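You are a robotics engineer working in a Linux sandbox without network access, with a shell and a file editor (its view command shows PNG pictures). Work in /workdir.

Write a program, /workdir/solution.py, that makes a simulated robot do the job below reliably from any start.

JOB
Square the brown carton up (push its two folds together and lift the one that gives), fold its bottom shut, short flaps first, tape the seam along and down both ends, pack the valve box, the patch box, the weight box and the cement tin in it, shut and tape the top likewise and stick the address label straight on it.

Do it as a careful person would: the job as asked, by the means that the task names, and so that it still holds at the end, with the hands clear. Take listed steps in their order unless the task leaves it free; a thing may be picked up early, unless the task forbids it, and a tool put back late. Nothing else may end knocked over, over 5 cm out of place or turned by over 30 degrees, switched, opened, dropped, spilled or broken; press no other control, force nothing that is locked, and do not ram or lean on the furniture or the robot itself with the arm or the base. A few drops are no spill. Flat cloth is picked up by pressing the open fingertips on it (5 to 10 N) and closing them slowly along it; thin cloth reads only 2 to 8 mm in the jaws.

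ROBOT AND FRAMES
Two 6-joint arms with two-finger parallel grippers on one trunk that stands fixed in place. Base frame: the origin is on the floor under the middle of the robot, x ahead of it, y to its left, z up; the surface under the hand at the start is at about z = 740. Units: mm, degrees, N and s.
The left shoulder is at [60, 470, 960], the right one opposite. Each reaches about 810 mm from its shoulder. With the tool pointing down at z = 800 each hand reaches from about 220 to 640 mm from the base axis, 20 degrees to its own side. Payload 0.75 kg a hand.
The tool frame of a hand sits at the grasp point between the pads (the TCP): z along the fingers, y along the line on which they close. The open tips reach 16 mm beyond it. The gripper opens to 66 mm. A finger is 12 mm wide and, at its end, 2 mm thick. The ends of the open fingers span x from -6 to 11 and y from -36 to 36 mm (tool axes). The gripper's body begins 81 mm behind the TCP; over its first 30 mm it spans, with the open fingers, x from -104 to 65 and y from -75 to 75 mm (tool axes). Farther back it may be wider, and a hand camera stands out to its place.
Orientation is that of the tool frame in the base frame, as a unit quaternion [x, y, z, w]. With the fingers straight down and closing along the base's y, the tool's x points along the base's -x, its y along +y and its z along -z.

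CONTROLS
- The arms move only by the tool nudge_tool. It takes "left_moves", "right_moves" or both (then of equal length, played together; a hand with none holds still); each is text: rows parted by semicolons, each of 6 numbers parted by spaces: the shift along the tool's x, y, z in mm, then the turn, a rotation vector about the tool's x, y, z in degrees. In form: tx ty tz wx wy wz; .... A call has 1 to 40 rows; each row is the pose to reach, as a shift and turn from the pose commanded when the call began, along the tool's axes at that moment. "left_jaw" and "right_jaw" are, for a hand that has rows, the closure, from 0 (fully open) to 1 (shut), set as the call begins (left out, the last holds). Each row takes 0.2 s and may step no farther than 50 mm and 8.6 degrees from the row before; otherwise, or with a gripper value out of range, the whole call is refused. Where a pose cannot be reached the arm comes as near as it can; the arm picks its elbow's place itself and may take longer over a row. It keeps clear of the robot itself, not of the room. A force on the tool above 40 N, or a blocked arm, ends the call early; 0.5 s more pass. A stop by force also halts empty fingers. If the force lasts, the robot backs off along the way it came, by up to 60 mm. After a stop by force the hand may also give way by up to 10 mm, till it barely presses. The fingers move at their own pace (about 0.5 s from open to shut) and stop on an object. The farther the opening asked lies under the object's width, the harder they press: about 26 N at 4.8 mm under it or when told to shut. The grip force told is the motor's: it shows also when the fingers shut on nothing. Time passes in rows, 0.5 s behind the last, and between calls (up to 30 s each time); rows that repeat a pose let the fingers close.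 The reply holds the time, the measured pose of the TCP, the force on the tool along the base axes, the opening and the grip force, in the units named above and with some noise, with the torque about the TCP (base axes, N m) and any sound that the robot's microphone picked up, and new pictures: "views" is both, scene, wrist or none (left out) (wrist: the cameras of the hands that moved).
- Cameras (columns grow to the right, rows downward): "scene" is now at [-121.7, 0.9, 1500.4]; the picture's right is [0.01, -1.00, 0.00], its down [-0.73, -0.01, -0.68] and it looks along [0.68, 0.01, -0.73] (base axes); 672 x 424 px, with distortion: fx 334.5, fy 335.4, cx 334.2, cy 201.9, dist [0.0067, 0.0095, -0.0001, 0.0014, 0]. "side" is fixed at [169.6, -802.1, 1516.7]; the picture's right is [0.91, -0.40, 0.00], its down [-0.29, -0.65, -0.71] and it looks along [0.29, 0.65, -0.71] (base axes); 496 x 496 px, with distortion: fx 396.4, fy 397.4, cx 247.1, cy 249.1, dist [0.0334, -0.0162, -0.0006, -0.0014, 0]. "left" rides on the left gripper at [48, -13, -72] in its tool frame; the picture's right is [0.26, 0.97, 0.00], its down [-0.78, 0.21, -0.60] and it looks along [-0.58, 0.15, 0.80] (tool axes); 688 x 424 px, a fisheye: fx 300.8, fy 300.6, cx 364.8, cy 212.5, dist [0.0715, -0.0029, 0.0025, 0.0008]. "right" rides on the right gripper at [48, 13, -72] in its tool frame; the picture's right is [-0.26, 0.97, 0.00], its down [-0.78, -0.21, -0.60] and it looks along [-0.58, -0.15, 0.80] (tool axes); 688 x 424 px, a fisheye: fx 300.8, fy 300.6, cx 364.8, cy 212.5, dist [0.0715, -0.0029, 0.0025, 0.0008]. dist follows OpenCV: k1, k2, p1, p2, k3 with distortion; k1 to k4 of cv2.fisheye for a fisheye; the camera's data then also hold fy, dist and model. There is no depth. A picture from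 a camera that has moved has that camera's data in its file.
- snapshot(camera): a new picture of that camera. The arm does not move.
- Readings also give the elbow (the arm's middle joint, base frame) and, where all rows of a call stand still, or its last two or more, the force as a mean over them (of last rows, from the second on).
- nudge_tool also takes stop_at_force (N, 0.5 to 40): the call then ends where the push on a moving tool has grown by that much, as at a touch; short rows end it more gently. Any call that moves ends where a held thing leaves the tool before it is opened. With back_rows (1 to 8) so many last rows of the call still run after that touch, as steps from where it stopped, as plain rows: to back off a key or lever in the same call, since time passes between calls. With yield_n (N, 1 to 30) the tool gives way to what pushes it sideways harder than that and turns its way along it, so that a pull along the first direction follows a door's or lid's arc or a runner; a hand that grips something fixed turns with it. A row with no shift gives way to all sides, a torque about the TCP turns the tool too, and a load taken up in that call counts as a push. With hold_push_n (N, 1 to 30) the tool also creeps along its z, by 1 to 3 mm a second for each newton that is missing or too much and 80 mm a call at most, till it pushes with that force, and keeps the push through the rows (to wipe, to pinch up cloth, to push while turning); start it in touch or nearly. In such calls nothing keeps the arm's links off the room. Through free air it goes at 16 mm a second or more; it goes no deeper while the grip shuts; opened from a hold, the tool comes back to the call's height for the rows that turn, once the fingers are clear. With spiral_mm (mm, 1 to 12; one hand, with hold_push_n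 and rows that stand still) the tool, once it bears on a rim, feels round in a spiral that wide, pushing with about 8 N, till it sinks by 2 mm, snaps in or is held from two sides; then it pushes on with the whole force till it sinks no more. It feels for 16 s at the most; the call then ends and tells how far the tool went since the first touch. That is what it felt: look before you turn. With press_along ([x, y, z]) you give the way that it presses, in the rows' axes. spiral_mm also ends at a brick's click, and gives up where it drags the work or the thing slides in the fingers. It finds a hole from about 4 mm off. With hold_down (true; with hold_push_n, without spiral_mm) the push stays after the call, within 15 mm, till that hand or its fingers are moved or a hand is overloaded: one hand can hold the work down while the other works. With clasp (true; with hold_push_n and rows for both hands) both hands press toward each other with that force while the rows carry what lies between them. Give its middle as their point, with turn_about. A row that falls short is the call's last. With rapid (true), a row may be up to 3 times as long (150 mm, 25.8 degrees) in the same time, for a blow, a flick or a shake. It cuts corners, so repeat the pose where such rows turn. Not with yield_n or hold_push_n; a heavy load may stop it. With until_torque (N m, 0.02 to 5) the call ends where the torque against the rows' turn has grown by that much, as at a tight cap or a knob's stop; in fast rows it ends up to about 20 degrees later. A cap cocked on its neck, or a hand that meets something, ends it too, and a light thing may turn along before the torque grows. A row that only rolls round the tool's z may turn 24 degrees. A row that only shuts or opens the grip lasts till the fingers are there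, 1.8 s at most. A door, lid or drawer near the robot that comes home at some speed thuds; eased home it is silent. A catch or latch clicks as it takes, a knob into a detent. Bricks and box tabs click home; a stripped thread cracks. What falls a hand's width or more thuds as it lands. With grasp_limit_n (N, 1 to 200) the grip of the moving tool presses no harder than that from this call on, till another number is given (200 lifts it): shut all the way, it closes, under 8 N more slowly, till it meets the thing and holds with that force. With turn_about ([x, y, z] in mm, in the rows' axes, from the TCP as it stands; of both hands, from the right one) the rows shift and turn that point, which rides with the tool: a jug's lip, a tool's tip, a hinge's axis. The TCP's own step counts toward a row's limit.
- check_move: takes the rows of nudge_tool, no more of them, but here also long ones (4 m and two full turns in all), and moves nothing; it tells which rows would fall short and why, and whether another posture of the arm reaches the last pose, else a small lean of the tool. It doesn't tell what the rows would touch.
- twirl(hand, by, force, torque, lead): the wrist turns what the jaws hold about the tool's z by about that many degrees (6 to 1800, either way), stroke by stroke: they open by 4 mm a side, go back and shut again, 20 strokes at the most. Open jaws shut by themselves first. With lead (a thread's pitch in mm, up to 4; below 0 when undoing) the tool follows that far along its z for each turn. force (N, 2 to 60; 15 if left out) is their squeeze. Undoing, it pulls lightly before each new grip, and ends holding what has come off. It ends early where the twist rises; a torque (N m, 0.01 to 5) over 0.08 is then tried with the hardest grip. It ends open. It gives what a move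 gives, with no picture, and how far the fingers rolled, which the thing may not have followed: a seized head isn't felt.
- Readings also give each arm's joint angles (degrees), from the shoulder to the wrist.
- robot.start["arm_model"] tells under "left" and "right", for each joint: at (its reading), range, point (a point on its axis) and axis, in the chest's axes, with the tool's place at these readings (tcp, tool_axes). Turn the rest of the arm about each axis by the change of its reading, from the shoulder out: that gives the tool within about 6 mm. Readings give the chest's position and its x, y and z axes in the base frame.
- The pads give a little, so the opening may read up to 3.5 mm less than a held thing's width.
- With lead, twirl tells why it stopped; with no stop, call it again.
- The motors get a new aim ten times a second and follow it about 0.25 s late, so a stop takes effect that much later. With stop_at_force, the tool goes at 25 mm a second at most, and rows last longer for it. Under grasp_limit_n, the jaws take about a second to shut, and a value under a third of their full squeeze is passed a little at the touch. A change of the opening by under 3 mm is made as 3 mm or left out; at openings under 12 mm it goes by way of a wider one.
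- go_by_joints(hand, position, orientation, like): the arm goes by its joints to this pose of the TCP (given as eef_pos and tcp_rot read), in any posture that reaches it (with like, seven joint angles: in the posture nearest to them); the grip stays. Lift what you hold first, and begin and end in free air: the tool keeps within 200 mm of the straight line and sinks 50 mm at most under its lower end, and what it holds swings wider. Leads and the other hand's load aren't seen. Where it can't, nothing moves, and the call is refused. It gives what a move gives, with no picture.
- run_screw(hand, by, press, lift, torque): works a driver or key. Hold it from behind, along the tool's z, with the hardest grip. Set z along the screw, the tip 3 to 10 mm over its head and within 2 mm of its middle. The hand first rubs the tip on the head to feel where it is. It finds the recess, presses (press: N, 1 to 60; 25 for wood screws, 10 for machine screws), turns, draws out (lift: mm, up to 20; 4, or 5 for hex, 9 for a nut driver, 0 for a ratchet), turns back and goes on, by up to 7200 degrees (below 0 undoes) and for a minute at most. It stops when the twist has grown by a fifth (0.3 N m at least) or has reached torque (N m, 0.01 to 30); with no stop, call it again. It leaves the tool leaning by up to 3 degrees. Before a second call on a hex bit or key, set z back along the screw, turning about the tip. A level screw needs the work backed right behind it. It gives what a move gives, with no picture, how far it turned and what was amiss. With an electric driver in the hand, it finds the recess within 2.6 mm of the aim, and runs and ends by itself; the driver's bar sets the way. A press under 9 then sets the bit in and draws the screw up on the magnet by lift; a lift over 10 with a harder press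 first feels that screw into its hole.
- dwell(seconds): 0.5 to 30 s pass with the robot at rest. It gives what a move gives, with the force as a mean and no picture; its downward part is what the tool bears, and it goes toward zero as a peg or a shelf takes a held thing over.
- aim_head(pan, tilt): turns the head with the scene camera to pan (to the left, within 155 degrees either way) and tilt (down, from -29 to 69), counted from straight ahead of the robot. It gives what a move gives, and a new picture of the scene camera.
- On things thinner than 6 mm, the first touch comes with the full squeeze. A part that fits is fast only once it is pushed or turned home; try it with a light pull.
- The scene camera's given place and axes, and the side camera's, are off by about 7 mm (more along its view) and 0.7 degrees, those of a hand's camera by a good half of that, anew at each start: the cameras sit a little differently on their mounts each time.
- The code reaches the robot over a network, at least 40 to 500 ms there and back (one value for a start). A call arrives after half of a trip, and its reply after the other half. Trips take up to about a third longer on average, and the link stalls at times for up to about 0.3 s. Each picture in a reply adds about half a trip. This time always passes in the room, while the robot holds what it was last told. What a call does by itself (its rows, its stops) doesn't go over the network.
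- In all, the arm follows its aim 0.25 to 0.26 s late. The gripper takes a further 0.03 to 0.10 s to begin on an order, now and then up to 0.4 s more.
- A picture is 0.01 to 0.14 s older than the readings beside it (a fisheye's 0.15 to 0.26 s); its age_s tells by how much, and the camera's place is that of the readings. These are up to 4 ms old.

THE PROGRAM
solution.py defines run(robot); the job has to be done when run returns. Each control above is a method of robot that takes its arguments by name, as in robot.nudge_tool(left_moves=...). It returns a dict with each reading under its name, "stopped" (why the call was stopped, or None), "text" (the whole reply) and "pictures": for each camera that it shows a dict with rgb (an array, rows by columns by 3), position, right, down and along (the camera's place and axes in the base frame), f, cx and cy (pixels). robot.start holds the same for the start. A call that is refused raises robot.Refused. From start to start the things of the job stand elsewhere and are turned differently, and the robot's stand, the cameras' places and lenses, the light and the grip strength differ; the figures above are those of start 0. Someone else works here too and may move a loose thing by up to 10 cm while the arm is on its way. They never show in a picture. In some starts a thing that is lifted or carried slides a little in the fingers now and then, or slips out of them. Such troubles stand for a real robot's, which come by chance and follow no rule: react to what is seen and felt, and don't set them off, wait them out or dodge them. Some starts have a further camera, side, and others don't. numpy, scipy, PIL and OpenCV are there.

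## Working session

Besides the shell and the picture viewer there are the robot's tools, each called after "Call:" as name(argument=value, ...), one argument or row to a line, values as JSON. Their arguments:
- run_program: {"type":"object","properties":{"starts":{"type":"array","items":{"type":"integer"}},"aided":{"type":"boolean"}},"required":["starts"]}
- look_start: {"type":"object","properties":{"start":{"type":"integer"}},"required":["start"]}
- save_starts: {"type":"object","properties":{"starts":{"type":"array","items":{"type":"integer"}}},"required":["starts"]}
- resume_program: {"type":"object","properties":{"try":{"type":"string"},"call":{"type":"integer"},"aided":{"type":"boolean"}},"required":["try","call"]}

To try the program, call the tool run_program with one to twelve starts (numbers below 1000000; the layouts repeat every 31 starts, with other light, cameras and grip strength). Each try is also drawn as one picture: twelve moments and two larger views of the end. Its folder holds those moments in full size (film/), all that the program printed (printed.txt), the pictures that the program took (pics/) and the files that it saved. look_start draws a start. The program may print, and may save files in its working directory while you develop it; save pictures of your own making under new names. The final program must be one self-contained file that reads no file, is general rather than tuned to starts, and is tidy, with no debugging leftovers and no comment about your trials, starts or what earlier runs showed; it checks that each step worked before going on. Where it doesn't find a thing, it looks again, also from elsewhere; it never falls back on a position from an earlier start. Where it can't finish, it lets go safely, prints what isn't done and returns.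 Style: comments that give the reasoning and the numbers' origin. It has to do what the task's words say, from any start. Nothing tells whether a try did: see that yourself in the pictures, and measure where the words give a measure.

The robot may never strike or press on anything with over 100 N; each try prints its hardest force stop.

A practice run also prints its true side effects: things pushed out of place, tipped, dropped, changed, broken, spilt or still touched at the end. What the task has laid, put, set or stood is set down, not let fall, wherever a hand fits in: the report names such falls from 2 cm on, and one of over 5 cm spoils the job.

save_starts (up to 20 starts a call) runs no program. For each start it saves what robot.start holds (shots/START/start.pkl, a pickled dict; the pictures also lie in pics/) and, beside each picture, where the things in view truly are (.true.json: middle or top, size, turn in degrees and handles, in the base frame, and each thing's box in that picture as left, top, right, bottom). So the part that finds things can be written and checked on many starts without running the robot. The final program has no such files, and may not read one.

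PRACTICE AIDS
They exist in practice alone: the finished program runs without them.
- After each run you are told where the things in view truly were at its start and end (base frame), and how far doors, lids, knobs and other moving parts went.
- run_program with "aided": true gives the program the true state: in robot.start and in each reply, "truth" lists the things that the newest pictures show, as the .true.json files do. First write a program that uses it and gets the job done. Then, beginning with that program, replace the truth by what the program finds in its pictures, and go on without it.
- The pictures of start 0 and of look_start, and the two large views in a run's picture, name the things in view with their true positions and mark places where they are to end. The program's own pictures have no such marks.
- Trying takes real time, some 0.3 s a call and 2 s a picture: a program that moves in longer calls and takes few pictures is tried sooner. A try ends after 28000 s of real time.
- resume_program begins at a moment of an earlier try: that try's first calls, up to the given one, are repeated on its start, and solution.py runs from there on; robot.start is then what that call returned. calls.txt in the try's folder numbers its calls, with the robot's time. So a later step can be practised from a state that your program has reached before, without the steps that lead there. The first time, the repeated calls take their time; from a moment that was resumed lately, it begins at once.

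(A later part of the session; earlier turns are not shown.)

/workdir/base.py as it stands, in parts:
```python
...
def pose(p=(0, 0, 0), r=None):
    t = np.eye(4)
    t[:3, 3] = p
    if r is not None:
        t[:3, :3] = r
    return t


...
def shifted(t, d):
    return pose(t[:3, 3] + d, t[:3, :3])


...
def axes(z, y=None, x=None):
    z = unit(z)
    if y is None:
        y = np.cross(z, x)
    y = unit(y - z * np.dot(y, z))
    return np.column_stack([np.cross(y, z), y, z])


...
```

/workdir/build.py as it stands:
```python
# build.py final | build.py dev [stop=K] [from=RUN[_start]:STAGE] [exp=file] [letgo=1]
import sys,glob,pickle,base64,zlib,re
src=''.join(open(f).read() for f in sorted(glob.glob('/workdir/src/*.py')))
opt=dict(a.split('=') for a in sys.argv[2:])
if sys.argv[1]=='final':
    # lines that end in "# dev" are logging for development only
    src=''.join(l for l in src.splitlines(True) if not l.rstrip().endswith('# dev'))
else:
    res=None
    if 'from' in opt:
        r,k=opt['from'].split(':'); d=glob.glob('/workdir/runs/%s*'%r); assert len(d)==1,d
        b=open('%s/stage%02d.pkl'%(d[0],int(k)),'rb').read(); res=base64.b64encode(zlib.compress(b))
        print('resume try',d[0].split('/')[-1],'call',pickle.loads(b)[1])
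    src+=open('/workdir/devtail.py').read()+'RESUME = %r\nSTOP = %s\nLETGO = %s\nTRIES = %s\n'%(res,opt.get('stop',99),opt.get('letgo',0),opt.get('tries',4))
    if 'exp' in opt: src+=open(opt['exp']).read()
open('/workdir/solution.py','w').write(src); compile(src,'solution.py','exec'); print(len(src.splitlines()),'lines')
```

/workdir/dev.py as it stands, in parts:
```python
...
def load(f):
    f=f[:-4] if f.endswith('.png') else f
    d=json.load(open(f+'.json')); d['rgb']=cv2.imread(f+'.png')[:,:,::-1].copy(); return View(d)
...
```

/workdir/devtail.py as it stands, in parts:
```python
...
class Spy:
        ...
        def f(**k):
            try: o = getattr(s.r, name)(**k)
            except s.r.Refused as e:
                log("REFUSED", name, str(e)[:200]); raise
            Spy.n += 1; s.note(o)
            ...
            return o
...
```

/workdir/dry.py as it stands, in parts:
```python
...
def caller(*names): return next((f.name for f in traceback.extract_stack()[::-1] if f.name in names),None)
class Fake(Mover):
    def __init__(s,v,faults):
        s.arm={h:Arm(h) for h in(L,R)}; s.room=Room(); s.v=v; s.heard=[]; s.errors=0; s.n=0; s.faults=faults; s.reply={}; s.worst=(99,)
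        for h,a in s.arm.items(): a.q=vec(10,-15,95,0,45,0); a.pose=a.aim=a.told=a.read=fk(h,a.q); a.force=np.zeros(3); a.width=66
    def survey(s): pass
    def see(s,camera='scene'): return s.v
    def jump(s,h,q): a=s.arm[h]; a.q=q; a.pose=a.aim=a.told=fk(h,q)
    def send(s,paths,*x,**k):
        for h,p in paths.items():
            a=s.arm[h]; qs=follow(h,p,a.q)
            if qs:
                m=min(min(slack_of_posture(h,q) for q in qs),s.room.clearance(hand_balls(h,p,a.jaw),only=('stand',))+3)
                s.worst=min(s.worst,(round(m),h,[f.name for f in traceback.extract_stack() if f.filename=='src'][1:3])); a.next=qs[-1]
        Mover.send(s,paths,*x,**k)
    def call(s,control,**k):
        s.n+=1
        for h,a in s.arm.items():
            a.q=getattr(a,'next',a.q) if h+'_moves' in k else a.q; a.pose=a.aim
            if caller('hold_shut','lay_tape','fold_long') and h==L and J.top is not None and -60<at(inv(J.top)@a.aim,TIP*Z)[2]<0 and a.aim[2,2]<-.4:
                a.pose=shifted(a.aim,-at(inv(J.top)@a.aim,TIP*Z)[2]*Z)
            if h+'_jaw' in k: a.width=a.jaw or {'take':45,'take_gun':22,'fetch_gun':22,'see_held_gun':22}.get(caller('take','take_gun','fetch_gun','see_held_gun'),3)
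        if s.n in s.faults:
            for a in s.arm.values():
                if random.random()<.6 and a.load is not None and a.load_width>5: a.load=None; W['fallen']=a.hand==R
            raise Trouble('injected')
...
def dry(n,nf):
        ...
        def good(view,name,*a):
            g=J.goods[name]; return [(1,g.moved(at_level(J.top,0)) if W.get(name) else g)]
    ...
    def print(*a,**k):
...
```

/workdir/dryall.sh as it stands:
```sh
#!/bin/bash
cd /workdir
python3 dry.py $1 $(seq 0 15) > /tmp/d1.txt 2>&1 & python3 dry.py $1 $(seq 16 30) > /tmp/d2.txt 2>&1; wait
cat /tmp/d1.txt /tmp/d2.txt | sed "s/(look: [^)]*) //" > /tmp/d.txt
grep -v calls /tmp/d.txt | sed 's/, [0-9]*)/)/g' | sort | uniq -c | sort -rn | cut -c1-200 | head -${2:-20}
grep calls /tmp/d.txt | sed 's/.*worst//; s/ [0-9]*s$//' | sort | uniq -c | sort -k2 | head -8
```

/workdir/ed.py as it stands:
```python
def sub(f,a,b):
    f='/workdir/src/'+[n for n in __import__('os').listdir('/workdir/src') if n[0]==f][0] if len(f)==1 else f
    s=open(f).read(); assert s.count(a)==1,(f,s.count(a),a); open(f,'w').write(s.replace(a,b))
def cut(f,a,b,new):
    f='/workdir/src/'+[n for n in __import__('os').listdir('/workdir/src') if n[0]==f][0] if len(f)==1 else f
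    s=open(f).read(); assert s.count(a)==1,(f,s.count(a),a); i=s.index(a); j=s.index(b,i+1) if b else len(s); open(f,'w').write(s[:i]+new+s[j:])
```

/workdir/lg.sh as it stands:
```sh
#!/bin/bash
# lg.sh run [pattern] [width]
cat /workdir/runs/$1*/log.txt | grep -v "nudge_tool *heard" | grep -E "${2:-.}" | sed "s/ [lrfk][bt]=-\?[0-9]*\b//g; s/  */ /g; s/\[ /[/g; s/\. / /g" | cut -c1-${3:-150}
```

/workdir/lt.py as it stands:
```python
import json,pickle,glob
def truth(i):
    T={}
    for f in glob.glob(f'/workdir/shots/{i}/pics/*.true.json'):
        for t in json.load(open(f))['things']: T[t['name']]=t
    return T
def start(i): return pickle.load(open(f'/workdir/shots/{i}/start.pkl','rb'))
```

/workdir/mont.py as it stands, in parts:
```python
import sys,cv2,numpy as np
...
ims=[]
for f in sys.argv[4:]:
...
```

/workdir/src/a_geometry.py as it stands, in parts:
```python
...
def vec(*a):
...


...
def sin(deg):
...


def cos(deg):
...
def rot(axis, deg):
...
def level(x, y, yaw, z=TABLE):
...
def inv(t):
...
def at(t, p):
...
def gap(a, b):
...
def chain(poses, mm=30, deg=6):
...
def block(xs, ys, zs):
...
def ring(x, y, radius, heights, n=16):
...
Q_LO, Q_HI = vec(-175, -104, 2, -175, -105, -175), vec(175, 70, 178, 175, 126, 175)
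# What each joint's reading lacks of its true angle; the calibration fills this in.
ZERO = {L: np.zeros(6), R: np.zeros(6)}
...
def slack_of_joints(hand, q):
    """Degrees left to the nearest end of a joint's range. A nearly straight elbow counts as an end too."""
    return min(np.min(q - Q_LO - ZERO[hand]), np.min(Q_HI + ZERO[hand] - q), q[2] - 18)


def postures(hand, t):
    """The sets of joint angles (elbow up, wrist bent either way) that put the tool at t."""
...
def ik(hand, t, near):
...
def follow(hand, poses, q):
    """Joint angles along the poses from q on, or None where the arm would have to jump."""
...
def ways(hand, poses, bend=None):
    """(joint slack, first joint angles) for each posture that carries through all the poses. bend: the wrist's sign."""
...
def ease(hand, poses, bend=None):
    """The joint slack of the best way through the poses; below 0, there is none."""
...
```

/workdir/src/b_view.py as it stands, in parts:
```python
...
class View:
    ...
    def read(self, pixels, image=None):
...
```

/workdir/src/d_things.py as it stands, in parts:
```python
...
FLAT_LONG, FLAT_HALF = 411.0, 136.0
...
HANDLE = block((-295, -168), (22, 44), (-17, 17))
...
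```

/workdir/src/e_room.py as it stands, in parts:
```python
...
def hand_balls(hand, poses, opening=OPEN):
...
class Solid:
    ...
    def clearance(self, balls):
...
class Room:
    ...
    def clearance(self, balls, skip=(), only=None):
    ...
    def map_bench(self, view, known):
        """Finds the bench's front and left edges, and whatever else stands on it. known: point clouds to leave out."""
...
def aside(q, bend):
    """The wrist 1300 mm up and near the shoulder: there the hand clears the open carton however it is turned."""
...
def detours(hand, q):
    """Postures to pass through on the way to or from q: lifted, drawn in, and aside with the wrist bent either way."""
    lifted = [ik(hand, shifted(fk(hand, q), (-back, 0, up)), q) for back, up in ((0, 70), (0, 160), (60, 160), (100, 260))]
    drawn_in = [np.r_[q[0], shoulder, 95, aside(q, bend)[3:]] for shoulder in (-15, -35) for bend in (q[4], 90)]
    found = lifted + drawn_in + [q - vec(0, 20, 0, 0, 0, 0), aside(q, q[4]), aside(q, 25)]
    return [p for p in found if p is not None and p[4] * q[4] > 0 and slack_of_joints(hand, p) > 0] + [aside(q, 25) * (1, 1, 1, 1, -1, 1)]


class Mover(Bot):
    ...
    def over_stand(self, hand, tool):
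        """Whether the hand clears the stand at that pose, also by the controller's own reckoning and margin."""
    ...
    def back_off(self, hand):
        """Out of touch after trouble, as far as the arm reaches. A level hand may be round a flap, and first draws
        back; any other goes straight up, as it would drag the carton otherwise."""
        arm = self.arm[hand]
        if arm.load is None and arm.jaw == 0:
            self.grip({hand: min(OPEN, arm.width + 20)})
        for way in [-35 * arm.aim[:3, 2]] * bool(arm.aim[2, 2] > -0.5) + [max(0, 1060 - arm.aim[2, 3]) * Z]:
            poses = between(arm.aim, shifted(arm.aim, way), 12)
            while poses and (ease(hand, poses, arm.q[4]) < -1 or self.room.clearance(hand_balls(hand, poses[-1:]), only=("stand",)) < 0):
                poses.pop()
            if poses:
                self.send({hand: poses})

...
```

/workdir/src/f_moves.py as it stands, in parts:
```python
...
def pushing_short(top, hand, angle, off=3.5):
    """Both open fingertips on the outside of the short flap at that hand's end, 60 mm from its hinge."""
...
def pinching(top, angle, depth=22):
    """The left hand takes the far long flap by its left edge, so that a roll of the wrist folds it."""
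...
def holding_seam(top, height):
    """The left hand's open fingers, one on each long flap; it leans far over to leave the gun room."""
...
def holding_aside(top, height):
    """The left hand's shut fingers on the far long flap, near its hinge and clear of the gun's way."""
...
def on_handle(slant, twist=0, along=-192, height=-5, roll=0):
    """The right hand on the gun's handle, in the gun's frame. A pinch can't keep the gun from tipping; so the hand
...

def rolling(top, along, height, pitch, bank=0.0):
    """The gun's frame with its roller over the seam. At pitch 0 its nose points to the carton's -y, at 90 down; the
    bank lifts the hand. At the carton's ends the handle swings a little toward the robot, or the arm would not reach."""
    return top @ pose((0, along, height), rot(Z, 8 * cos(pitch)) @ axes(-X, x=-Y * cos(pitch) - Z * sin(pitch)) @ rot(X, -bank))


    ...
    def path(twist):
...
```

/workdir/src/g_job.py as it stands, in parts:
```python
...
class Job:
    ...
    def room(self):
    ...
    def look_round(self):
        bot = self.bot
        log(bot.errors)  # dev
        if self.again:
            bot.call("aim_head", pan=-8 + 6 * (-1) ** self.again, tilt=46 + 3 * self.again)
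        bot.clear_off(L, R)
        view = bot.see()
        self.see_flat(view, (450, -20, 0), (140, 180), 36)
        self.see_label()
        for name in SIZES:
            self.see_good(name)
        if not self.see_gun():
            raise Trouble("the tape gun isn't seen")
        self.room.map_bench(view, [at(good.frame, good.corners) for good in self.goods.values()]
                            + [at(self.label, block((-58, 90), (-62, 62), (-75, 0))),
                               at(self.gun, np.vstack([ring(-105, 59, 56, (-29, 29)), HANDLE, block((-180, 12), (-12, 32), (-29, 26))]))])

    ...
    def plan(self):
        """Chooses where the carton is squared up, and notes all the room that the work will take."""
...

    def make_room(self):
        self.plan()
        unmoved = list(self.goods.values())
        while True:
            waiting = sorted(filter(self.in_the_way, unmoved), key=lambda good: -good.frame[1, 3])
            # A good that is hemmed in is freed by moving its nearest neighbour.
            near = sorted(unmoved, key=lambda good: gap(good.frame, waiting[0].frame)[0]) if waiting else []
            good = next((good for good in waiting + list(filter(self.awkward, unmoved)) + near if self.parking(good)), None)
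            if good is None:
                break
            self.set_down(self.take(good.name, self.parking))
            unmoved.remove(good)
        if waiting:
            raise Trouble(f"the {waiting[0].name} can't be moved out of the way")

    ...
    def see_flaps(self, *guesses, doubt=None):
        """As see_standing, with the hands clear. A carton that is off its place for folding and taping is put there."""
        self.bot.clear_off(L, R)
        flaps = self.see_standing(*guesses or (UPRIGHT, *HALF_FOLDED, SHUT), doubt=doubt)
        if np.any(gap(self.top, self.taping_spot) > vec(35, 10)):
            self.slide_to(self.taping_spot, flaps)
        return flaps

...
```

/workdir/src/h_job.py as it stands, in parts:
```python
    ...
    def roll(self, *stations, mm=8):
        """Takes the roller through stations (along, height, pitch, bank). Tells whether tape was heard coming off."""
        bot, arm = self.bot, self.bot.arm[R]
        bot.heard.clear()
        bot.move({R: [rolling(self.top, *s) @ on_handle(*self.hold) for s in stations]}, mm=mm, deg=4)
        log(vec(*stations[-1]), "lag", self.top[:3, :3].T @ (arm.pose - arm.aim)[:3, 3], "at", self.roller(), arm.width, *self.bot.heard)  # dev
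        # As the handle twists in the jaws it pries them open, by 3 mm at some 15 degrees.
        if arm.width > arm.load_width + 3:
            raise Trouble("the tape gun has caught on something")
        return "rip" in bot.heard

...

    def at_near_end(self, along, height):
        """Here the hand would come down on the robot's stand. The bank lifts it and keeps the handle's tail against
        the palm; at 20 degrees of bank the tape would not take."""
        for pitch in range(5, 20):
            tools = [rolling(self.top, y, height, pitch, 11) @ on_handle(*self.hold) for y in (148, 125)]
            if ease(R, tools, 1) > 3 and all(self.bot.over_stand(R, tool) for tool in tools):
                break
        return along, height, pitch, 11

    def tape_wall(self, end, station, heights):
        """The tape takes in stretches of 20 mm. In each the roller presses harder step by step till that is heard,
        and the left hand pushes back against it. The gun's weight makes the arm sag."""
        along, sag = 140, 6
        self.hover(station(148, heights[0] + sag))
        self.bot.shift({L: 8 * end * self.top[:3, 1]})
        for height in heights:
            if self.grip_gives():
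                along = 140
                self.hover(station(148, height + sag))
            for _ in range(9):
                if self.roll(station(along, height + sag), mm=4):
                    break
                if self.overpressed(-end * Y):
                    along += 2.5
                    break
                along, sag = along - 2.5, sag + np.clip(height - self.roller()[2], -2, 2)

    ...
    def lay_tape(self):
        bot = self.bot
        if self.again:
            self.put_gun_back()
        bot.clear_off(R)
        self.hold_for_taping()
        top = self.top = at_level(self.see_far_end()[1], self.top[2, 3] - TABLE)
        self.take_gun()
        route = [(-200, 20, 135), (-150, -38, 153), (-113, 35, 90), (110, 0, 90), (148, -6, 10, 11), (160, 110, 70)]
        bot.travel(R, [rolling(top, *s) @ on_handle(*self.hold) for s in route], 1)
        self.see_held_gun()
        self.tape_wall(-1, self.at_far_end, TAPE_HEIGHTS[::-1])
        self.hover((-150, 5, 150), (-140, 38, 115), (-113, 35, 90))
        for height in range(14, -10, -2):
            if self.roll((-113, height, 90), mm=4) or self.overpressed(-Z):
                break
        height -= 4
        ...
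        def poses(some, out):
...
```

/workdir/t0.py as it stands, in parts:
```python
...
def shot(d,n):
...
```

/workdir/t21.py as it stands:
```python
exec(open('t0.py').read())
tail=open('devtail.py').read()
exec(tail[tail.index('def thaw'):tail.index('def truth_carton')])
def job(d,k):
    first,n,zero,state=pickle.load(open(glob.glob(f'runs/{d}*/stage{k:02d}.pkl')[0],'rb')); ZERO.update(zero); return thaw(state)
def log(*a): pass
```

```bash
cd /workdir; cat > t40.py <<'EOF'
exec(open('t21.py').read())
np.set_printoptions(precision=1,suppress=True,linewidth=200)
J=job('112_start10',7); hold=(49.8,-.7,-195.5,-7.7,.2)
def rl(top,along,height,pitch,bank,swing): return top @ pose((0, along, height), rot(Z, swing * cos(pitch)) @ axes(-X, x=-Y * cos(pitch) - Z * sin(pitch)) @ rot(X, -bank))
def q3(t):
    q=[q for q in postures(R,t) if q[4]>0]
    return (round(q[0][2]),round(q[0][4])) if q else None
for nm,top in (('s10',level(382.7,-162,37.5,927)),('nom',level(378,-182,40,927)),('up',level(400,-182,40,843)),('up+15',level(400,-167,37,843))):
    for swing in (8,12):
        print(nm,'swing',swing,[(p,b,q3(rl(top,148,-3,p,b,swing)@on_handle(*hold)),q3(rl(top,132,-38,p,b,swing)@on_handle(*hold))) for p,b in ((5,11),(12,11),(19,11),(10,0))])
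EOF
python3 t40.py
cat > /tmp/p.py <<'EOF'
s=open('/workdir/dry.py').read()
s=s.replace("                s.worst=min(","                key=(h,)+tuple([f.name for f in traceback.extract_stack() if f.filename=='src'][1:3]); Q3[key]=min(Q3.get(key,99),min(q[2] for q in qs))\n                s.worst=min(")
s=s.replace("class Fake(","Q3={}\nclass Fake(")
s+="\nprint({k:round(v) for k,v in Q3.items() if v<48})\n"
open('/workdir/dry3.py','w').write(s)
EOF
python3 /tmp/p.py; (python3 dry3.py 1 2 4 5 7 9 10 11 | tail -1) & python3 dry3.py 12 13 14 15 16 17 18 19 | tail -1; wait
```

```text
s10 swing 8 [(5, 11, (34, 101), (46, 98)), (12, 11, (38, 99), (50, 96)), (19, 11, (42, 97), (54, 93)), (10, 0, (41, 101), (51, 99))]
s10 swing 12 [(5, 11, (49, 97), (58, 95)), (12, 11, (51, 95), (60, 92)), (19, 11, (53, 93), (63, 89)), (10, 0, (53, 98), (61, 96))]
nom swing 8 [(5, 11, (56, 99), (64, 96)), (12, 11, (59, 96), (67, 93)), (19, 11, (61, 93), (69, 90)), (10, 0, (60, 99), (67, 97))]
nom swing 12 [(5, 11, (66, 95), (72, 93)), (12, 11, (67, 92), (74, 89)), (19, 11, (68, 90), (76, 86)), (10, 0, (69, 96), (75, 94))]
up swing 8 [(5, 11, (59, 94), (64, 92)), (12, 11, (64, 90), (69, 88)), (19, 11, (68, 87), (74, 83)), (10, 0, (63, 95), (68, 93))]
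up swing 12 [(5, 11, (68, 91), (72, 88)), (12, 11, (72, 87), (77, 84)), (19, 11, (75, 83), (80, 80)), (10, 0, (72, 92), (76, 90))]
up+15 swing 8 [(5, 11, (39, 98), (46, 95)), (12, 11, (46, 94), (53, 91)), (19, 11, (52, 91), (60, 87)), (10, 0, (45, 98), (52, 96))]
up+15 swing 12 [(5, 11, (52, 93), (58, 91)), (12, 11, (57, 90), (63, 87)), (19, 11, (62, 86), (68, 83)), (10, 0, (57, 94), (62, 93))]
{('left', 'see_good', 'views'): 44, ('left', 'make_room', 'take'): 45, ('left', 'make_room', 'set_down'): 41, ('right', 'stand_up', 'tip_up'): 37, ('left', 'fold_long', 'hold_shut'): 48, ('right', 'lay_tape', 'travel'): 43, ('right', 'lay_tape', 'see_held_gun'): 43, ('right', 'lay_tape', 'tape_wall'): 47, ('left', 'lay_tape', 'shift'): 42, ('left', 'lay_tape', 'grip'): 42, ('left', 'lay_tape', 'travel'): 42, ('left', 'pack', 'travel'): 30, ('left', 'pack', 'settle'): 47, ('left', 'pack', 'move'): 44, ('left', 'pack', 'release'): 47}
{('left', 'make_room', 'take'): 48, ('left', 'make_room', 'set_down'): 34, ('right', 'stand_up', 'tip_up'): 38, ('left', 'fold_short', 'move'): 47, ('left', 'fold_long', 'hold_shut'): 45, ('right', 'lay_tape', 'travel'): 30, ('right', 'lay_tape', 'see_held_gun'): 36, ('right', 'lay_tape', 'tape_wall'): 41, ('left', 'lay_tape', 'shift'): 39, ('left', 'lay_tape', 'grip'): 39, ('left', 'lay_tape', 'travel'): 39, ('right', 'turn_over', 'slide_to'): 44, ('left', 'pack', 'settle'): 41, ('left', 'pack', 'move'): 38, ('left', 'pack', 'release'): 42, ('left', 'see_good', 'views'): 44}
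```

```bash
cd /workdir; cat > t41.py <<'EOF'
exec(open('t21.py').read())
def q3(h,ts):
    w=ways(h,ts)
    if not w: return None
    s,q=max(w,key=lambda o:o[0]); qs=follow(h,chain(ts,50,8),q)
    return round(min(x[2] for x in qs)),round(s)
for nm,x,z in (('down',378,927),('down',400,927),('up',400,843)):
  for dy in (0,-15,-25):
    top=level(x,-182+dy,40,z)
    print(nm,x,dy,'seam50',q3(L,[holding_seam(top,50)]),'0',q3(L,[holding_seam(top,0)]),'55',q3(L,[shifted(holding_seam(top,-55),110*Z)]),'aside50',q3(L,[holding_aside(top,50)]),'0',q3(L,[holding_aside(top,0)]),'60',q3(L,[holding_aside(top,60)]),
     'short',q3(L,[pushing_short(top,L,a) for a in range(0,121,10)]),'pinch',q3(L,[pinching(top,a) for a in range(0,81,10)]))
EOF
python3 t41.py; for r in runs/10[468]_* runs/112_*; do echo -n "${r:5} "; grep -h "far end" -B8 $r/log.txt | grep standing | sed 's/.*standing \[ *//; s/  */ /g' | cut -d' ' -f1-3 | tr '\n' '|' | cut -c1-110; echo; done
```

```text
down 378 0 seam50 (51, 25) 0 (57, 25) 55 (51, 25) aside50 (77, 33) 0 (81, 30) 60 (76, 33) short (53, 19) pinch (104, 34)
down 378 -15 seam50 (43, 22) 0 (50, 21) 55 (42, 22) aside50 (73, 32) 0 (77, 30) 60 (72, 33) short (45, 18) pinch (100, 32)
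down 378 -25 seam50 (36, 18) 0 (44, 18) 55 (35, 17) aside50 (71, 32) 0 (74, 29) 60 (70, 33) short (38, 18) pinch (97, 31)
down 400 0 seam50 (47, 21) 0 (53, 23) 55 (46, 20) aside50 (72, 35) 0 (76, 31) 60 (71, 36) short (48, 16) pinch (102, 33)
down 400 -15 seam50 (37, 19) 0 (45, 19) 55 (36, 18) aside50 (68, 33) 0 (72, 29) 60 (67, 33) short (39, 15) pinch (98, 31)
down 400 -25 seam50 (28, 10) 0 (39, 15) 55 (26, 8) aside50 (65, 31) 0 (69, 28) 60 (64, 32) short (31, 13) pinch (95, 30)
up 400 0 seam50 (56, 21) 0 (58, 17) 55 (56, 21) aside50 (77, 28) 0 (78, 23) 60 (77, 29) short (57, 19) pinch (98, 20)
up 400 -15 seam50 (48, 17) 0 (51, 13) 55 (48, 17) aside50 (73, 26) 0 (74, 21) 60 (73, 27) short (50, 15) pinch (94, 19)
up 400 -25 seam50 (43, 14) 0 (45, 10) 55 (42, 14) aside50 (70, 25) 0 (71, 20) 60 (70, 26) short (44, 12) pinch (92, 18)
104_start13 
104_start17 
104_start2 
104_start4 
106_start0 
106_start1 
106_start22 
106_start24 
106_start5 
106_start8 
108_start8 367.6 -159.6 43.3|368.2 -159.9 43.2|368.1 -159.8 43.2|403. -185.3 38.|402.8 -185.2 37.6|

112_start10 381.2 -162.3 38.1|

112_start11 387.9 -178.8 42.1|388.1 -179.2 42.1|389.7 -199.8 36.2|389.9 -199.6 36.|

112_start3 
112_start6 
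112_start7 374.1 -178.4 41.2|374.4 -177.9 40.7|399.6 -178.7 38.1|399.5 -178.6 37.7|

112_start9 383.2 -181.2 39.2|383.5 -181. 39.1|407.6 -189.7 35.3|407.7 -189.8 35.|
```

```bash
cd /workdir; cat > e7.py <<'EOF'
from ed import *
sub('a','''    """Degrees left to the nearest end of a joint's range. A nearly straight elbow counts as an end too."""
    return min(np.min(q - Q_LO - ZERO[hand]), np.min(Q_HI + ZERO[hand] - q), q[2] - 18)''',
'''    """Degrees left to the nearest end of a joint's range. A nearly straight elbow counts as an end too: the joints'
    friction then reads as a force along the arm, at 30 degrees as enough for a force stop."""
    return min(np.min(q - Q_LO - ZERO[hand]), np.min(Q_HI + ZERO[hand] - q), (q[2] - 24) / 2)''')
sub('e','''    return [p for p in found if p is not None and p[4] * q[4] > 0 and slack_of_joints(hand, p) > 0] + [aside(q, 25) * (1, 1, 1, 1, -1, 1)]''',
'''    found = [p for p in found if p is not None and p[4] * q[4] > 0 and slack_of_joints(hand, p) > 0 and p[2] >= min(BENT, q[2])]
    return found + [aside(q, 25) * (1, 1, 1, 1, -1, 1)]''')
sub('e','''            while poses and (ease(hand, poses, arm.q[4]) < -1 or self.room.clearance(hand_balls(hand, poses[-1:]), only=("stand",)) < 0):''',
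'''            while poses and (ease(hand, poses, arm.q[4]) < -1 or ik(hand, poses[-1], arm.q)[2] < min(BENT, arm.q[2])
                             or self.room.clearance(hand_balls(hand, poses[-1:]), only=("stand",)) < 0):''')
sub('a','''# What each joint's reading lacks''','''BENT = 38.0     # an elbow angle that is safely short of straight, which is 11
# What each joint's reading lacks''')
sub('f','''def rolling(top, along, height, pitch, bank=0.0):''','''def rolling(top, along, height, pitch, bank=0.0, swing=8.0):''')
sub('f','rot(Z, 8 * cos(pitch))','rot(Z, swing * cos(pitch))')
cut('h','    def at_near_end','    def tape_wall','''    def at_near_end(self, along, height):
        """Here the hand would come down on the robot's stand, and the arm is nearly stretched. The bank lifts the
        hand and keeps the handle's tail against the palm. Bank and swing may add up to 14 degrees; at 20 no tape takes."""
        for tilts in ((pitch, *tilt) for pitch in range(5, 20) for tilt in ((11, 8), (7, 12))):
            tools = [rolling(self.top, y, height, *tilts) @ on_handle(*self.hold) for y in (148, 125)]
            if ease(R, tools, 1) > 3 and all(ik(R, tool, self.bot.arm[R].q)[2] > BENT + 6 and self.bot.over_stand(R, tool) for tool in tools):
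                break
        return along, height, *tilts

''')
sub('h','''"""Takes the roller through stations (along, height, pitch, bank). Tells whether tape was heard coming off."""''','''"""Takes the roller through stations (as for rolling). Tells whether tape was heard coming off."""''')
sub('h','(148, -6, 10, 11), (160, 110, 70)]','(148, -6, 19, 7, 12), (160, 110, 70)]')
sub('g','''        """As see_standing, with the hands clear. A carton that is off its place for folding and taping is put there."""''',
'''        """As see_standing, with the hands clear. A carton that is off its place for folding and taping is put there;
        both arms reach across it, so there is little play to either side."""''')
sub('g','''        if np.any(gap(self.top, self.taping_spot) > vec(35, 10)):''','''        if np.any(gap(self.top, self.taping_spot) > vec(30, 10)) or abs(self.top[1, 3] - self.taping_spot[1, 3]) > 17:''')
EOF
python3 e7.py
cat > t42.py <<'EOF'
exec(open('t21.py').read())
np.set_printoptions(precision=0,suppress=True,linewidth=200)
for d in ('112_start3','112_start6','112_start7'):
    J=job(d,2); r=J.room
    print(d,'front',r.front,'left',r.left,{k:[(inv(s.into)[:2,3],s.half[:2]+s.round_by) for s in v] for k,v in r.solids.items() if k in('spares',)})
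EOF
python3 t42.py; python3 - <<'EOF'
import pickle,glob
for d in ('3','6'):
    T=pickle.load(open(sorted(glob.glob(f'/workdir/runs/112_start{d}/truth*.pkl'))[-1],'rb'))
    print({k:[round(x) for x in v['centre']] for k,v in T.items() if 'carton' not in k})
EOF
python3 mont.py v/a.png 2 1 runs/112_start3/s037_scene.png runs/112_start6/s037_scene.png
```

```text
112_start3 front 260.0 left 440.0 {'spares': [(array([ 658., -215.]), array([215., 215.])), (array([465., 343.]), array([57., 57.])), (array([ 464., -739.]), array([57., 57.]))]}
112_start6 front 260.0 left 460.0 {'spares': [(array([ 473., -723.]), array([57., 57.])), (array([466., 359.]), array([57., 57.])), (array([ 348., -182.]), array([149., 149.]))]}
112_start7 front 260.0 left 450.0 {'spares': [(array([ 468., -730.]), array([57., 57.])), (array([466., 351.]), array([57., 57.]))]}
{'valve box': [333, 50, 761], 'patch box': [353, 274, 756], 'weight box': [472, 72, 757], 'cement tin': [344, 153, 766], 'address label': [579, 173, 815], 'spare tape roll': [470, 350, 764]}
{'valve box': [343, 106, 761], 'patch box': [340, 272, 756], 'weight box': [475, 225, 757], 'cement tin': [481, 62, 766], 'address label': [588, 80, 815], 'label feeder': [611, 68, 777]}
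```

View /workdir/v/a.png

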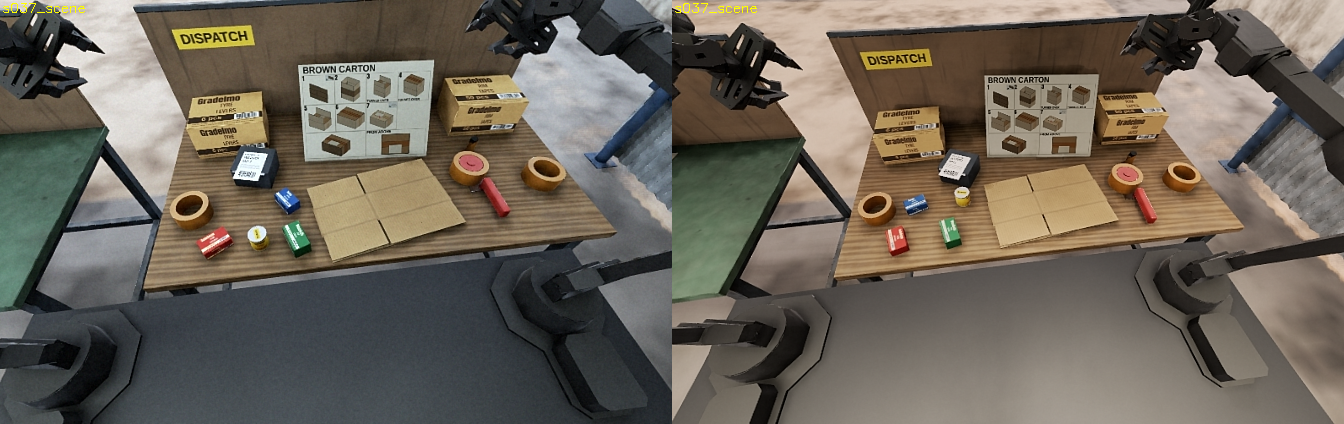

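```bash
cd /workdir; sed -n 92,106p src/e_room.py; grep -n "def flat_model" -A14 src/d_things.py; grep -n "def colour_mask" -B22 -A14 src/b_view.py; cat t0.py | head -30
```

```text
        taken = ~bare & (xs > self.front + 20)[:, None] & (ys < self.left - 15) & (ys > self.left - 1280)
        taken = cv2.morphologyEx(cv2.morphologyEx(taken.astype(np.uint8), cv2.MORPH_OPEN, disc(5)), cv2.MORPH_CLOSE, disc(9))
        self.solids["spares"] = []
        for contour in cv2.findContours(taken, cv2.RETR_EXTERNAL, cv2.CHAIN_APPROX_NONE)[0]:
            if cv2.contourArea(contour) > 80:
                points = np.column_stack([xs[contour[:, 0, 1]], ys[contour[:, 0, 0]], np.full(len(contour), TABLE)])
                middle, radius = cv2.minEnclosingCircle(np.float32(points[:, :2]))
                # A patch includes the bench that the thing hides; a spare roll of tape is taken at its real size.
                x, miss = fit_outline(view, view.pixel(points), lambda x: ring(*x, 54, (TABLE, TABLE + 48)), [middle], 99)
                if miss < 9:
                    middle, radius = x, 57
                self.solids["spares"].append(Solid(level(*middle, 0), (-radius, -radius, 0), (radius, radius, 50), radius))


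def aside(q, bend):
16:def flat_model(x):
17-    """The flat carton. x: the middle of its left fold and its yaw; the carton lies toward that frame's -y."""
18-    frame = level(*x[:3], TABLE + 9)
19-    top = np.array([(-FLAT_HALF, 0, -3), (FLAT_HALF, 0, -3), (FLAT_HALF, -FLAT_LONG, 2), (-FLAT_HALF, -FLAT_LONG, 2)])
20-    slots = [((s * 52, -170, 3), (s * FLAT_HALF, -170, 3)) for s in (1, -1)]
21-    return at(frame, np.array(outline_of(top) + slots)), at(frame, top[None])
22-
23-
24-def tube(frame, depth, skew, flaps):
25-    """Lines and panels of the opened carton. The frame is in the middle of one opening, with y along the seam and
26-    z out of the carton. flaps: how far the flaps at +y, -y, +x and -x are folded in; skew: degrees off square."""
27-    wide = (HALF_SHORT + 1) * vec(cos(skew), sin(skew), 0)
28-    long = (HALF_LONG + 1) * Y
29-    lines, panels = [], []
30-    for out, along, drop, angle in zip((long, -long, wide, -wide), (wide, wide, long, long), (SHORT_DROP, SHORT_DROP, 0, 0), flaps):
66-    def at_height(self, pixels, z):
67-        d = self.ray(pixels)
68-        return self.eye + d * ((z - self.eye[2]) / np.minimum(d[..., 2], -1e-3))[..., None]
69-
70-    def holds(self, pixels, margin=2):
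71-        return np.all((pixels > margin) & (pixels < vec(*self.rgb.shape[1::-1]) - 1 - margin), -1)
72-
73-    def read(self, pixels, image=None):
74-        image = self.tone if image is None else image
75-        rows = pixels.reshape(-1, pixels.shape[-2], 2).astype(np.float32)
76-        values = cv2.remap(image, rows[..., 0], rows[..., 1], cv2.INTER_LINEAR, borderMode=cv2.BORDER_REPLICATE)
77-        return values.reshape(pixels.shape[:-1] + image.shape[2:])
78-
79-
80-def colour_cast(views):
81-    """What a camera adds to the tones, from the warm part of what it shows of the bench."""
82-    bench = grid(range(310, 620, 6), range(-700, 330, 6), [TABLE])
83-    tones = np.vstack([v.read(p[v.holds(p)]) for v in views for p in [v.pixel(bench)] if v.holds(p).any()])
84-    wood = tones[tones[:, :2].sum(1) > 0.25]
85-    return (np.median(wood, 0) - vec(*WOOD, 0)).astype(np.float32)
86-
87-
88:def colour_mask(view, name):
89-    """Bounds between the printed colours and the wood, which lie 0.3 or more apart in tone."""
90-    u, v, light = np.moveaxis(cv2.GaussianBlur(view.tone, (0, 0), 0.6), 2, 0)
91-    # Deep shade is grainy, so a stronger colour is asked for there.
92-    shade = np.maximum(0, -1.2 - light)
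93-    return {"green": (u < -0.15 - 0.3 * shade) & (v > -0.02 + 0.1 * shade),
94-            "blue": (u < -0.08) & (v < -0.2 - 0.3 * shade),
95-            "red": (u > 0.36) & (v < 0.02 + 0.45 * u - 0.1 * u * u),
96-            "yellow": (v > 0.62) & (u < 0.04 + 0.25 * v) & (u > -0.1),
97-            "white": (light > 0.1) & (u < 0.13) & (u > -0.2) & (v < 0.16) & (v > -0.2),
98-            "wood": (np.abs(u - WOOD[0]) < 0.12) & (np.abs(v - WOOD[1]) < 0.17) & (light > -1.1)}[name]
99-
100-
101-def disc(size):
102-    return cv2.getStructuringElement(cv2.MORPH_ELLIPSE, (int(size) | 1,) * 2)
import json,glob,pickle,os,sys,time
exec(compile(''.join(open(f).read() for f in sorted(glob.glob('/workdir/src/*.py'))),'src','exec'))
from lt import truth
np.set_printoptions(precision=1,suppress=True,linewidth=200)
def load(f,cast=True):
    f=f[:-4] if f.endswith('.png') else f
    d=json.load(open(f+'.json')); d['rgb']=cv2.imread(f+'.png')[:,:,::-1].copy(); v=View(d)
    if cast: v.tone-=colour_cast([v])
    return v
def draw(v,lines,panels=(),im=None,col=(0,255,255),s=1):
    im=cv2.resize(v.rgb[:,:,::-1],None,fx=s,fy=s,interpolation=cv2.INTER_CUBIC) if im is None else im
    p,_=dots(np.array(lines),dot_counts(np.array(lines),7)); p=p[unhidden(v.eye,p,panels)]
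    for u in (v.pixel(p)+0.5)*s:
        if 0<=u[0]<im.shape[1] and 0<=u[1]<im.shape[0]: im[int(u[1]),int(u[0])]=col
    return im
def save(ims,name='a',cols=None):
    cols=cols or len(ims); ims=list(ims)
    h=max(i.shape[0] for i in ims); w=max(i.shape[1] for i in ims)
    ims=[cv2.copyMakeBorder(i,0,h-i.shape[0],0,w-i.shape[1],0) for i in ims]
    while len(ims)%cols: ims.append(np.zeros((h,w,3),np.uint8))
    cv2.imwrite(f'/workdir/v/{name}.png',np.vstack([np.hstack(ims[k:k+cols]) for k in range(0,len(ims),cols)]))
def crop(v,im,c,w=130,h=80,s=1):
    u=(v.pixel(np.array(c,float))*s).astype(int); w*=s; h*=s
    return cv2.copyMakeBorder(im,h,h,w,w,0)[max(0,u[1]):u[1]+2*h,max(0,u[0]):u[0]+2*w]
def survey(d):
    vs,casts,T=pickle.load(open(f'/workdir/runs/{d}/survey.pkl','rb')); out=[]
    names=[L,R]*2+['scene']+[L,R]*6+['scene']*9
    for w,name in zip(vs,names):
        v=View.__new__(View); vars(v).update(w); r,g,b=np.moveaxis(np.log(v.rgb.astype(np.float32)+4),2,0)
        v.tone=np.dstack([r-g,g-b,(r+g+b)/3])-casts[name]; v.name=name; out.append(v)
```

```bash
cd /workdir; cat > e8.py <<'EOF'
from ed import *
sub('g','''                            + [at(self.label, block((-58, 90), (-62, 62), (-75, 0))),''',
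'''                            + [at(self.flat, block((-FLAT_HALF - 8, FLAT_HALF + 8), (-FLAT_LONG - 8, 8), (0, 12))),
                               at(self.label, block((-58, 90), (-62, 62), (-75, 0))),''')
sub('g','''    def make_room(self):
        self.plan()''','''    def make_room(self):
        if self.again and self.sweep is None:
            self.look_round()
        self.plan()''')
EOF
python3 e8.py; grep -n "^def shot" -A8 t0.py; cat > t43.py <<'EOF'
exec(open('t21.py').read())
np.set_printoptions(precision=0,suppress=True,linewidth=200)
ims=[]
for d in sorted(glob.glob('runs/09[6-9]_*')+glob.glob('runs/1*')):
    if not os.path.exists(d+'/stage02.pkl') or not os.path.exists(d+'/stage01.pkl'): continue
    try:
        J=job(d[5:],2); n=int(sorted(glob.glob(d+'/s*_scene.pkl'))[0].split('/s')[-1][:3]); view=shot(d[5:],n); self=J
        J.room.map_bench(view, [at(good.frame, good.corners) for good in self.goods.values()]+ [at(self.flat, block((-FLAT_HALF - 8, FLAT_HALF + 8), (-FLAT_LONG - 8, 8), (0, 12))),at(self.label, block((-58, 90), (-62, 62), (-75, 0))),
                               at(self.gun, np.vstack([ring(-105, 59, 56, (-29, 29)), HANDLE, block((-180, 12), (-12, 32), (-29, 26))]))])
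    except Exception as e: print(d,repr(e)[:80]); continue
    r=J.room; print(d[5:],r.front,r.left,[(*inv(s.into)[:2,3].round().astype(int).tolist(),int(s.round_by)) for s in r.solids['spares']])
EOF
python3 t43.py
```

```text
34:def shot(d,n):
35-    f=glob.glob(f'/workdir/runs/{d}*/s{n:03d}_*.pkl')[0]; w,cast,arms=pickle.load(open(f,'rb'))
36-    v=View.__new__(View); vars(v).update(w); v.rgb=cv2.imread(f[:-3]+'png')[:,:,::-1].copy()
37-    r,g,b=np.moveaxis(np.log(v.rgb.astype(np.float32)+4),2,0); v.tone=np.dstack([r-g,g-b,(r+g+b)/3])-cast; v.arms=arms
38-    t=os.path.dirname(f)+f'/truth{n:03d}.pkl'; v.T=pickle.load(open(t,'rb')) if os.path.exists(t) else {}
39-    return v
runs/096_start1 AttributeError("'numpy.ndarray' object has no attribute 'frame'")
runs/096_start13 AttributeError("'numpy.ndarray' object has no attribute 'frame'")
runs/096_start2 AttributeError("'numpy.ndarray' object has no attribute 'frame'")
runs/096_start4 AttributeError("'numpy.ndarray' object has no attribute 'frame'")
runs/096_start8 AttributeError("'numpy.ndarray' object has no attribute 'frame'")
099_start1 260.0 445.0 [(470, 343, 57), (468, -739, 57)]
099_start2 260.0 400.0 [(466, 298, 57), (468, -779, 57)]
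099_start4 265.0 340.0 [(469, 239, 57), (463, -830, 57)]
099_start8 260.0 550.0 [(470, -635, 57), (465, 448, 57)]
104_start13 300.0 395.0 [(507, 292, 57), (503, -786, 57)]
104_start17 230.0 350.0 [(655, -758, 78), (421, -829, 57), (410, 241, 57)]
104_start2 260.0 395.0 [(465, 297, 57), (468, -779, 57)]
104_start4 265.0 340.0 [(470, 240, 57), (462, -834, 57)]
106_start0 260.0 345.0 [(471, 245, 57), (464, -840, 57)]
106_start1 260.0 445.0 [(468, 343, 57), (469, -739, 57)]
106_start22 260.0 350.0 [(468, -823, 57), (463, 246, 57)]
106_start24 250.0 395.0 [(459, 297, 57), (452, -781, 57)]
106_start5 250.0 450.0 [(455, 343, 57), (458, -727, 57)]
106_start8 260.0 550.0 [(469, -634, 57), (464, 447, 57)]
112_start10 305.0 490.0 [(511, 393, 57), (512, -686, 57)]
112_start11 260.0 350.0 [(464, 247, 57), (468, -831, 57)]
112_start3 260.0 440.0 [(658, -215, 215), (465, 343, 57), (464, -739, 57)]
112_start6 260.0 460.0 [(473, -723, 57), (466, 359, 57)]
112_start7 260.0 450.0 [(468, -730, 57), (466, 351, 57)]
112_start9 255.0 345.0 [(462, 245, 57), (465, -837, 57)]
```

```bash
cd /workdir; cat > e9.py <<'EOF'
from ed import *
sub('e','''        taken = ~bare & (xs > self.front + 20)[:, None] & (ys''','''        taken = ~bare & ((xs > self.front + 20) & (xs < self.front + 380))[:, None] & (ys''')
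EOF
python3 e9.py; python3 t43.py | grep -v Attrib | awk 'NF!=9'; ./dryall.sh 2>&1 | tail -14; for s in 7 9 11; do ./lg.sh 112_start$s "lowered|stuck|^#[0-9]* tape|in carton" 120 | cut -d' ' -f2- | tr '\n' ';' | cut -c1-1100; echo; done
```

```text
      4 again: no room to square the carton up [('make_room'), ('plan')]
      1 8 FAILED make room no room to square the carton up
     28  (0, 'left', ['fold_long', 'move'])
      2  (2, 'left', ['fold_long', 'move'])
      1  (36, 'left', ['<lambda>', 'back_off'])
taped K [371.1 -179.1 876.3] yaw 40.7 l_z -0.00 h_z -1.00 th 89;tape [[11 13 13 13 14 15 16 15 16 16 16 14 89 89 0 0.];lowered 0 lag -1.3 [2.4 -5.5 3.2];valve box in carton (85, 48, 42) [44.8 -57.2 -103 ] 5.1;lowered 0 lag -0.0 [1.9 -5.7 4.1];patch box in carton (80, 52, 32) [42.5 31 -103 ] 10.6;lowered 0 lag -2.2 [0.8 0.5 2.2];weight box in carton (70, 45, 34) [-38.1 33.8 -103 ] 0.9;lowered 0 lag 1.5 [3.8 -6.4 3.4];cement tin in carton (50, 50, 52) [-36.5 -59.8 -103 ] 3.4;taped K [396.5 -180.3 792.3] yaw 37.7 l_z 0.00 h_z 1.00 th 89;tape [[14 13 13 14 14 15 16 16 16 16 17 15 89 87 0 0.];stuck [1.2 -2.2] 0.012914216534468892 {'name': 'address label', 'centre': [429.0, -156.0, 845.0], 'size': [76.0, 11;

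taped K [383.5 -179.9 876.2] yaw 39.0 l_z 0.00 h_z -1.00 th 88;tape [[13 15 18 18 18 19 21 21 21 23 21 19 108 107 0 0.];lowered 0 lag 2.4 [4.3 -6.6 3.6];valve box in carton (85, 48, 42) [50.4 -61.5 -103 ] 5.9;lowered 0 lag 0.7 [3.3 -5.1 4.4];patch box in carton (80, 52, 32) [51 35.3 -103 ] 6.6;lowered 0 lag -1.1 [3.7 -5.4 3.2];weight box in carton (70, 45, 34) [-37.6 39 -103 ] 0.3;lowered 0 lag 2.2 [4 -5.3 2.8];cement tin in carton (50, 50, 52) [-35 -57.7 -103 ] 4.4;taped K [408 -188.6 792.3] yaw 35.0 l_z 0.00 h_z 1.00 th 88;tape [[18 19 19 17 17 17 19 20 22 20 21 18 110 111 0 0.];stuck [6.1 3.8] 0.10900703317986427 {'name': 'address label', 'centre': [448.0, -166.0, 845.0], 'size': [76.0, 114.;

taped K [384.4 -180.9 876.2] yaw 41.8 l_z 0.00 h_z -1.00 th 88;tape [[18 17 18 20 21 23 22 23 24 24 24 22 107 104 0 0.];lowered 0 lag -1.2 [2.7 -4.5 2.5];valve box in carton (85, 48, 42) [52.5 -55.1 -103 ] 5.6;lowered 0 lag 5.4 [0.9 -1.4 7.3];patch box in carton (80, 32, 52) [40.4 31.8 -103 ] 8.2;lowered 0 lag -1.1 [3 -3.9 2.4];weight box in carton (70, 45, 34) [-38.3 36.6 -103 ] 0.5;lowered 0 lag -2.1 [3.7 -4.7 4.2];cement tin in carton (50, 50, 52) [-36.4 -52 -103 ] 5.0;taped K [386.5 -201.2 792.3] yaw 36.1 l_z 0.00 h_z 1.00 th 88;tape [[21 21 19 21 20 22 23 23 24 23 24 22 106 90 0 0.];stuck [5.1 4.9] 0.6112180162649565 {'name': 'address label', 'centre': [427.0, -177.0, 845.0], 'size': [76.0, 114.0;
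```

```bash
cd /workdir; ./lg.sh 112_start11 "patch|at good|gripped|again|put l" 170 | head -30
```

```text
#42 patch box (80, 52, 32) [366.9 150.1] 97 ('err', array([1.9, 2.1]), -5, 0)
#55 at good l at [335.9 0.3 773 ] err [0.7 -1.1 -0.6] [-0.2 0 0 ] F [-1.3 2.1 3.6] w 61.0
#56 gripped l at [336 0.8 772.4] err [0.9 -0.6 -1.2] [-0.2 0.2 0 ] F [3.4 -7.8 6.5] w 46.8
#61 put l at [338.1 269.9 772.1] err [-0.9 -0.1 1.5] [0.1 -0.1 -0.1] F [0.7 -1.1 10.9] w 47.0
#70 at good l at [420 -28.4 782.7] err [2.4 -2.7 0.1] [-0.2 -0.6 -0.4] F [12.8 -14.8 -6.2] w 60.8
#71 gripped l at [420.5 -27.8 783.2] err [2.9 -2.2 0.6] [-0.2 -0.9 -0.4] F [14.7 -18 -0.5] w 49.0
#76 put l at [581.5 134.1 784 ] err [1.6 -2.9 4.4] [-0.4 -0.7 -0.4] F [6.4 -2.1 7.6] w 49.3
#338 at good l at [339.4 270.4 770.7] err [0.7 0.2 -0.3] [0 0.1 0.4] F [3.3 -1 2.8] w 61.3
#339 gripped l at [338.9 271.5 770.1] err [0.2 1.2 -0.9] [0 -0 0.3] F [1.9 -2.3 4.4] w 47.0
#347 put l at [393.4 -94.3 785.7] err [-0.5 3.6 -0.7] [0 0.2 0.1] F [-10.4 18.5 9.8] w 46.8
#357 patch box (80, 52, 32) [365.3 147.1] 101 ('err', array([0.3, -0.9]), -1, 0)
#361 at good l at [364.9 148.5 763.8] err [-0.1 -0.5 -1.8] [-0.2 0.3 0.1] F [1.8 -2.4 2.9] w 65.0
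#362 gripped l at [364 149.1 763.3] err [-1 0.1 -2.3] [-0 0.4 -0.2] F [0.1 0.7 2 ] w 0.0
#362 PRINT again: the patch box isn't in the jaws [('pack', 2453), ('take', 1796)]
#368 patch box (80, 32, 52) [359.4 215.2] 116 ('err', array([-3.6, -0.8]), -4, 0)
#374 patch box (80, 52, 32) [362 217.2] 120 ('err', array([-1 , 1.2]), 0, 0)
#377 patch box (80, 52, 32) [363.3 216.7] 120 ('err', array([0.3, 0.7]), 0, 0)
#381 at good l at [362.5 216.5 765.7] err [-0.2 -1.1 -0.9] [-0 -0.3 -0.3] F [5.1 -1.4 4.1] w 65.0
#382 gripped l at [362.3 217.3 765.4] err [-0.5 -0.2 -1.3] [0 -0.2 -0.4] F [2.7 -1.3 8.3] w 50.7
#388 put l at [373.7 -15.1 792.8] err [2.5 -2.2 9.6] [-0.6 -0.8 -0.3] F [2.9 -2.9 15.6] w 51.2
#392 patch box in carton (80, 32, 52) [40.4 31.8 -103 ] 8.2
#392 === done 11 pack the patch box cpu 2 t None
#402 at good l at [487.6 146.2 763.4] err [-1.6 1.4 -3.6] [0.2 0.3 0.3] F [7.4 -4.2 2.7] w 58.2
#403 gripped l at [486.8 145.7 762 ] err [-2.5 0.8 -5 ] [0.1 0.3 0.2] F [-3.5 4 1.1] w 44.5
#409 put l at [312.7 -27.8 779.7] err [-0.7 0.9 -0.9] [-0.1 0.3 0.3] F [0.9 -2.9 6.1] w 44.5
#426 at good l at [584.7 135.7 780.5] err [2 -2.2 -2.1] [-0.1 -0.6 -0.2] F [15.2 -7.6 -5.9] w 63.0
#427 gripped l at [584.8 135.7 782.1] err [2.1 -2.2 -0.5] [-0.1 -0.7 -0.3] F [7.3 -3 -0.5] w 48.7
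#433 put l at [334.2 -113 795.8] err [-4.5 0.3 2.5] [-0 0.4 -0.2] F [-11.8 18.3 8.7] w 48.7
```

```bash
cd /workdir; python3 build.py dev tries=3 letgo=1
```

```text
2704 lines
```

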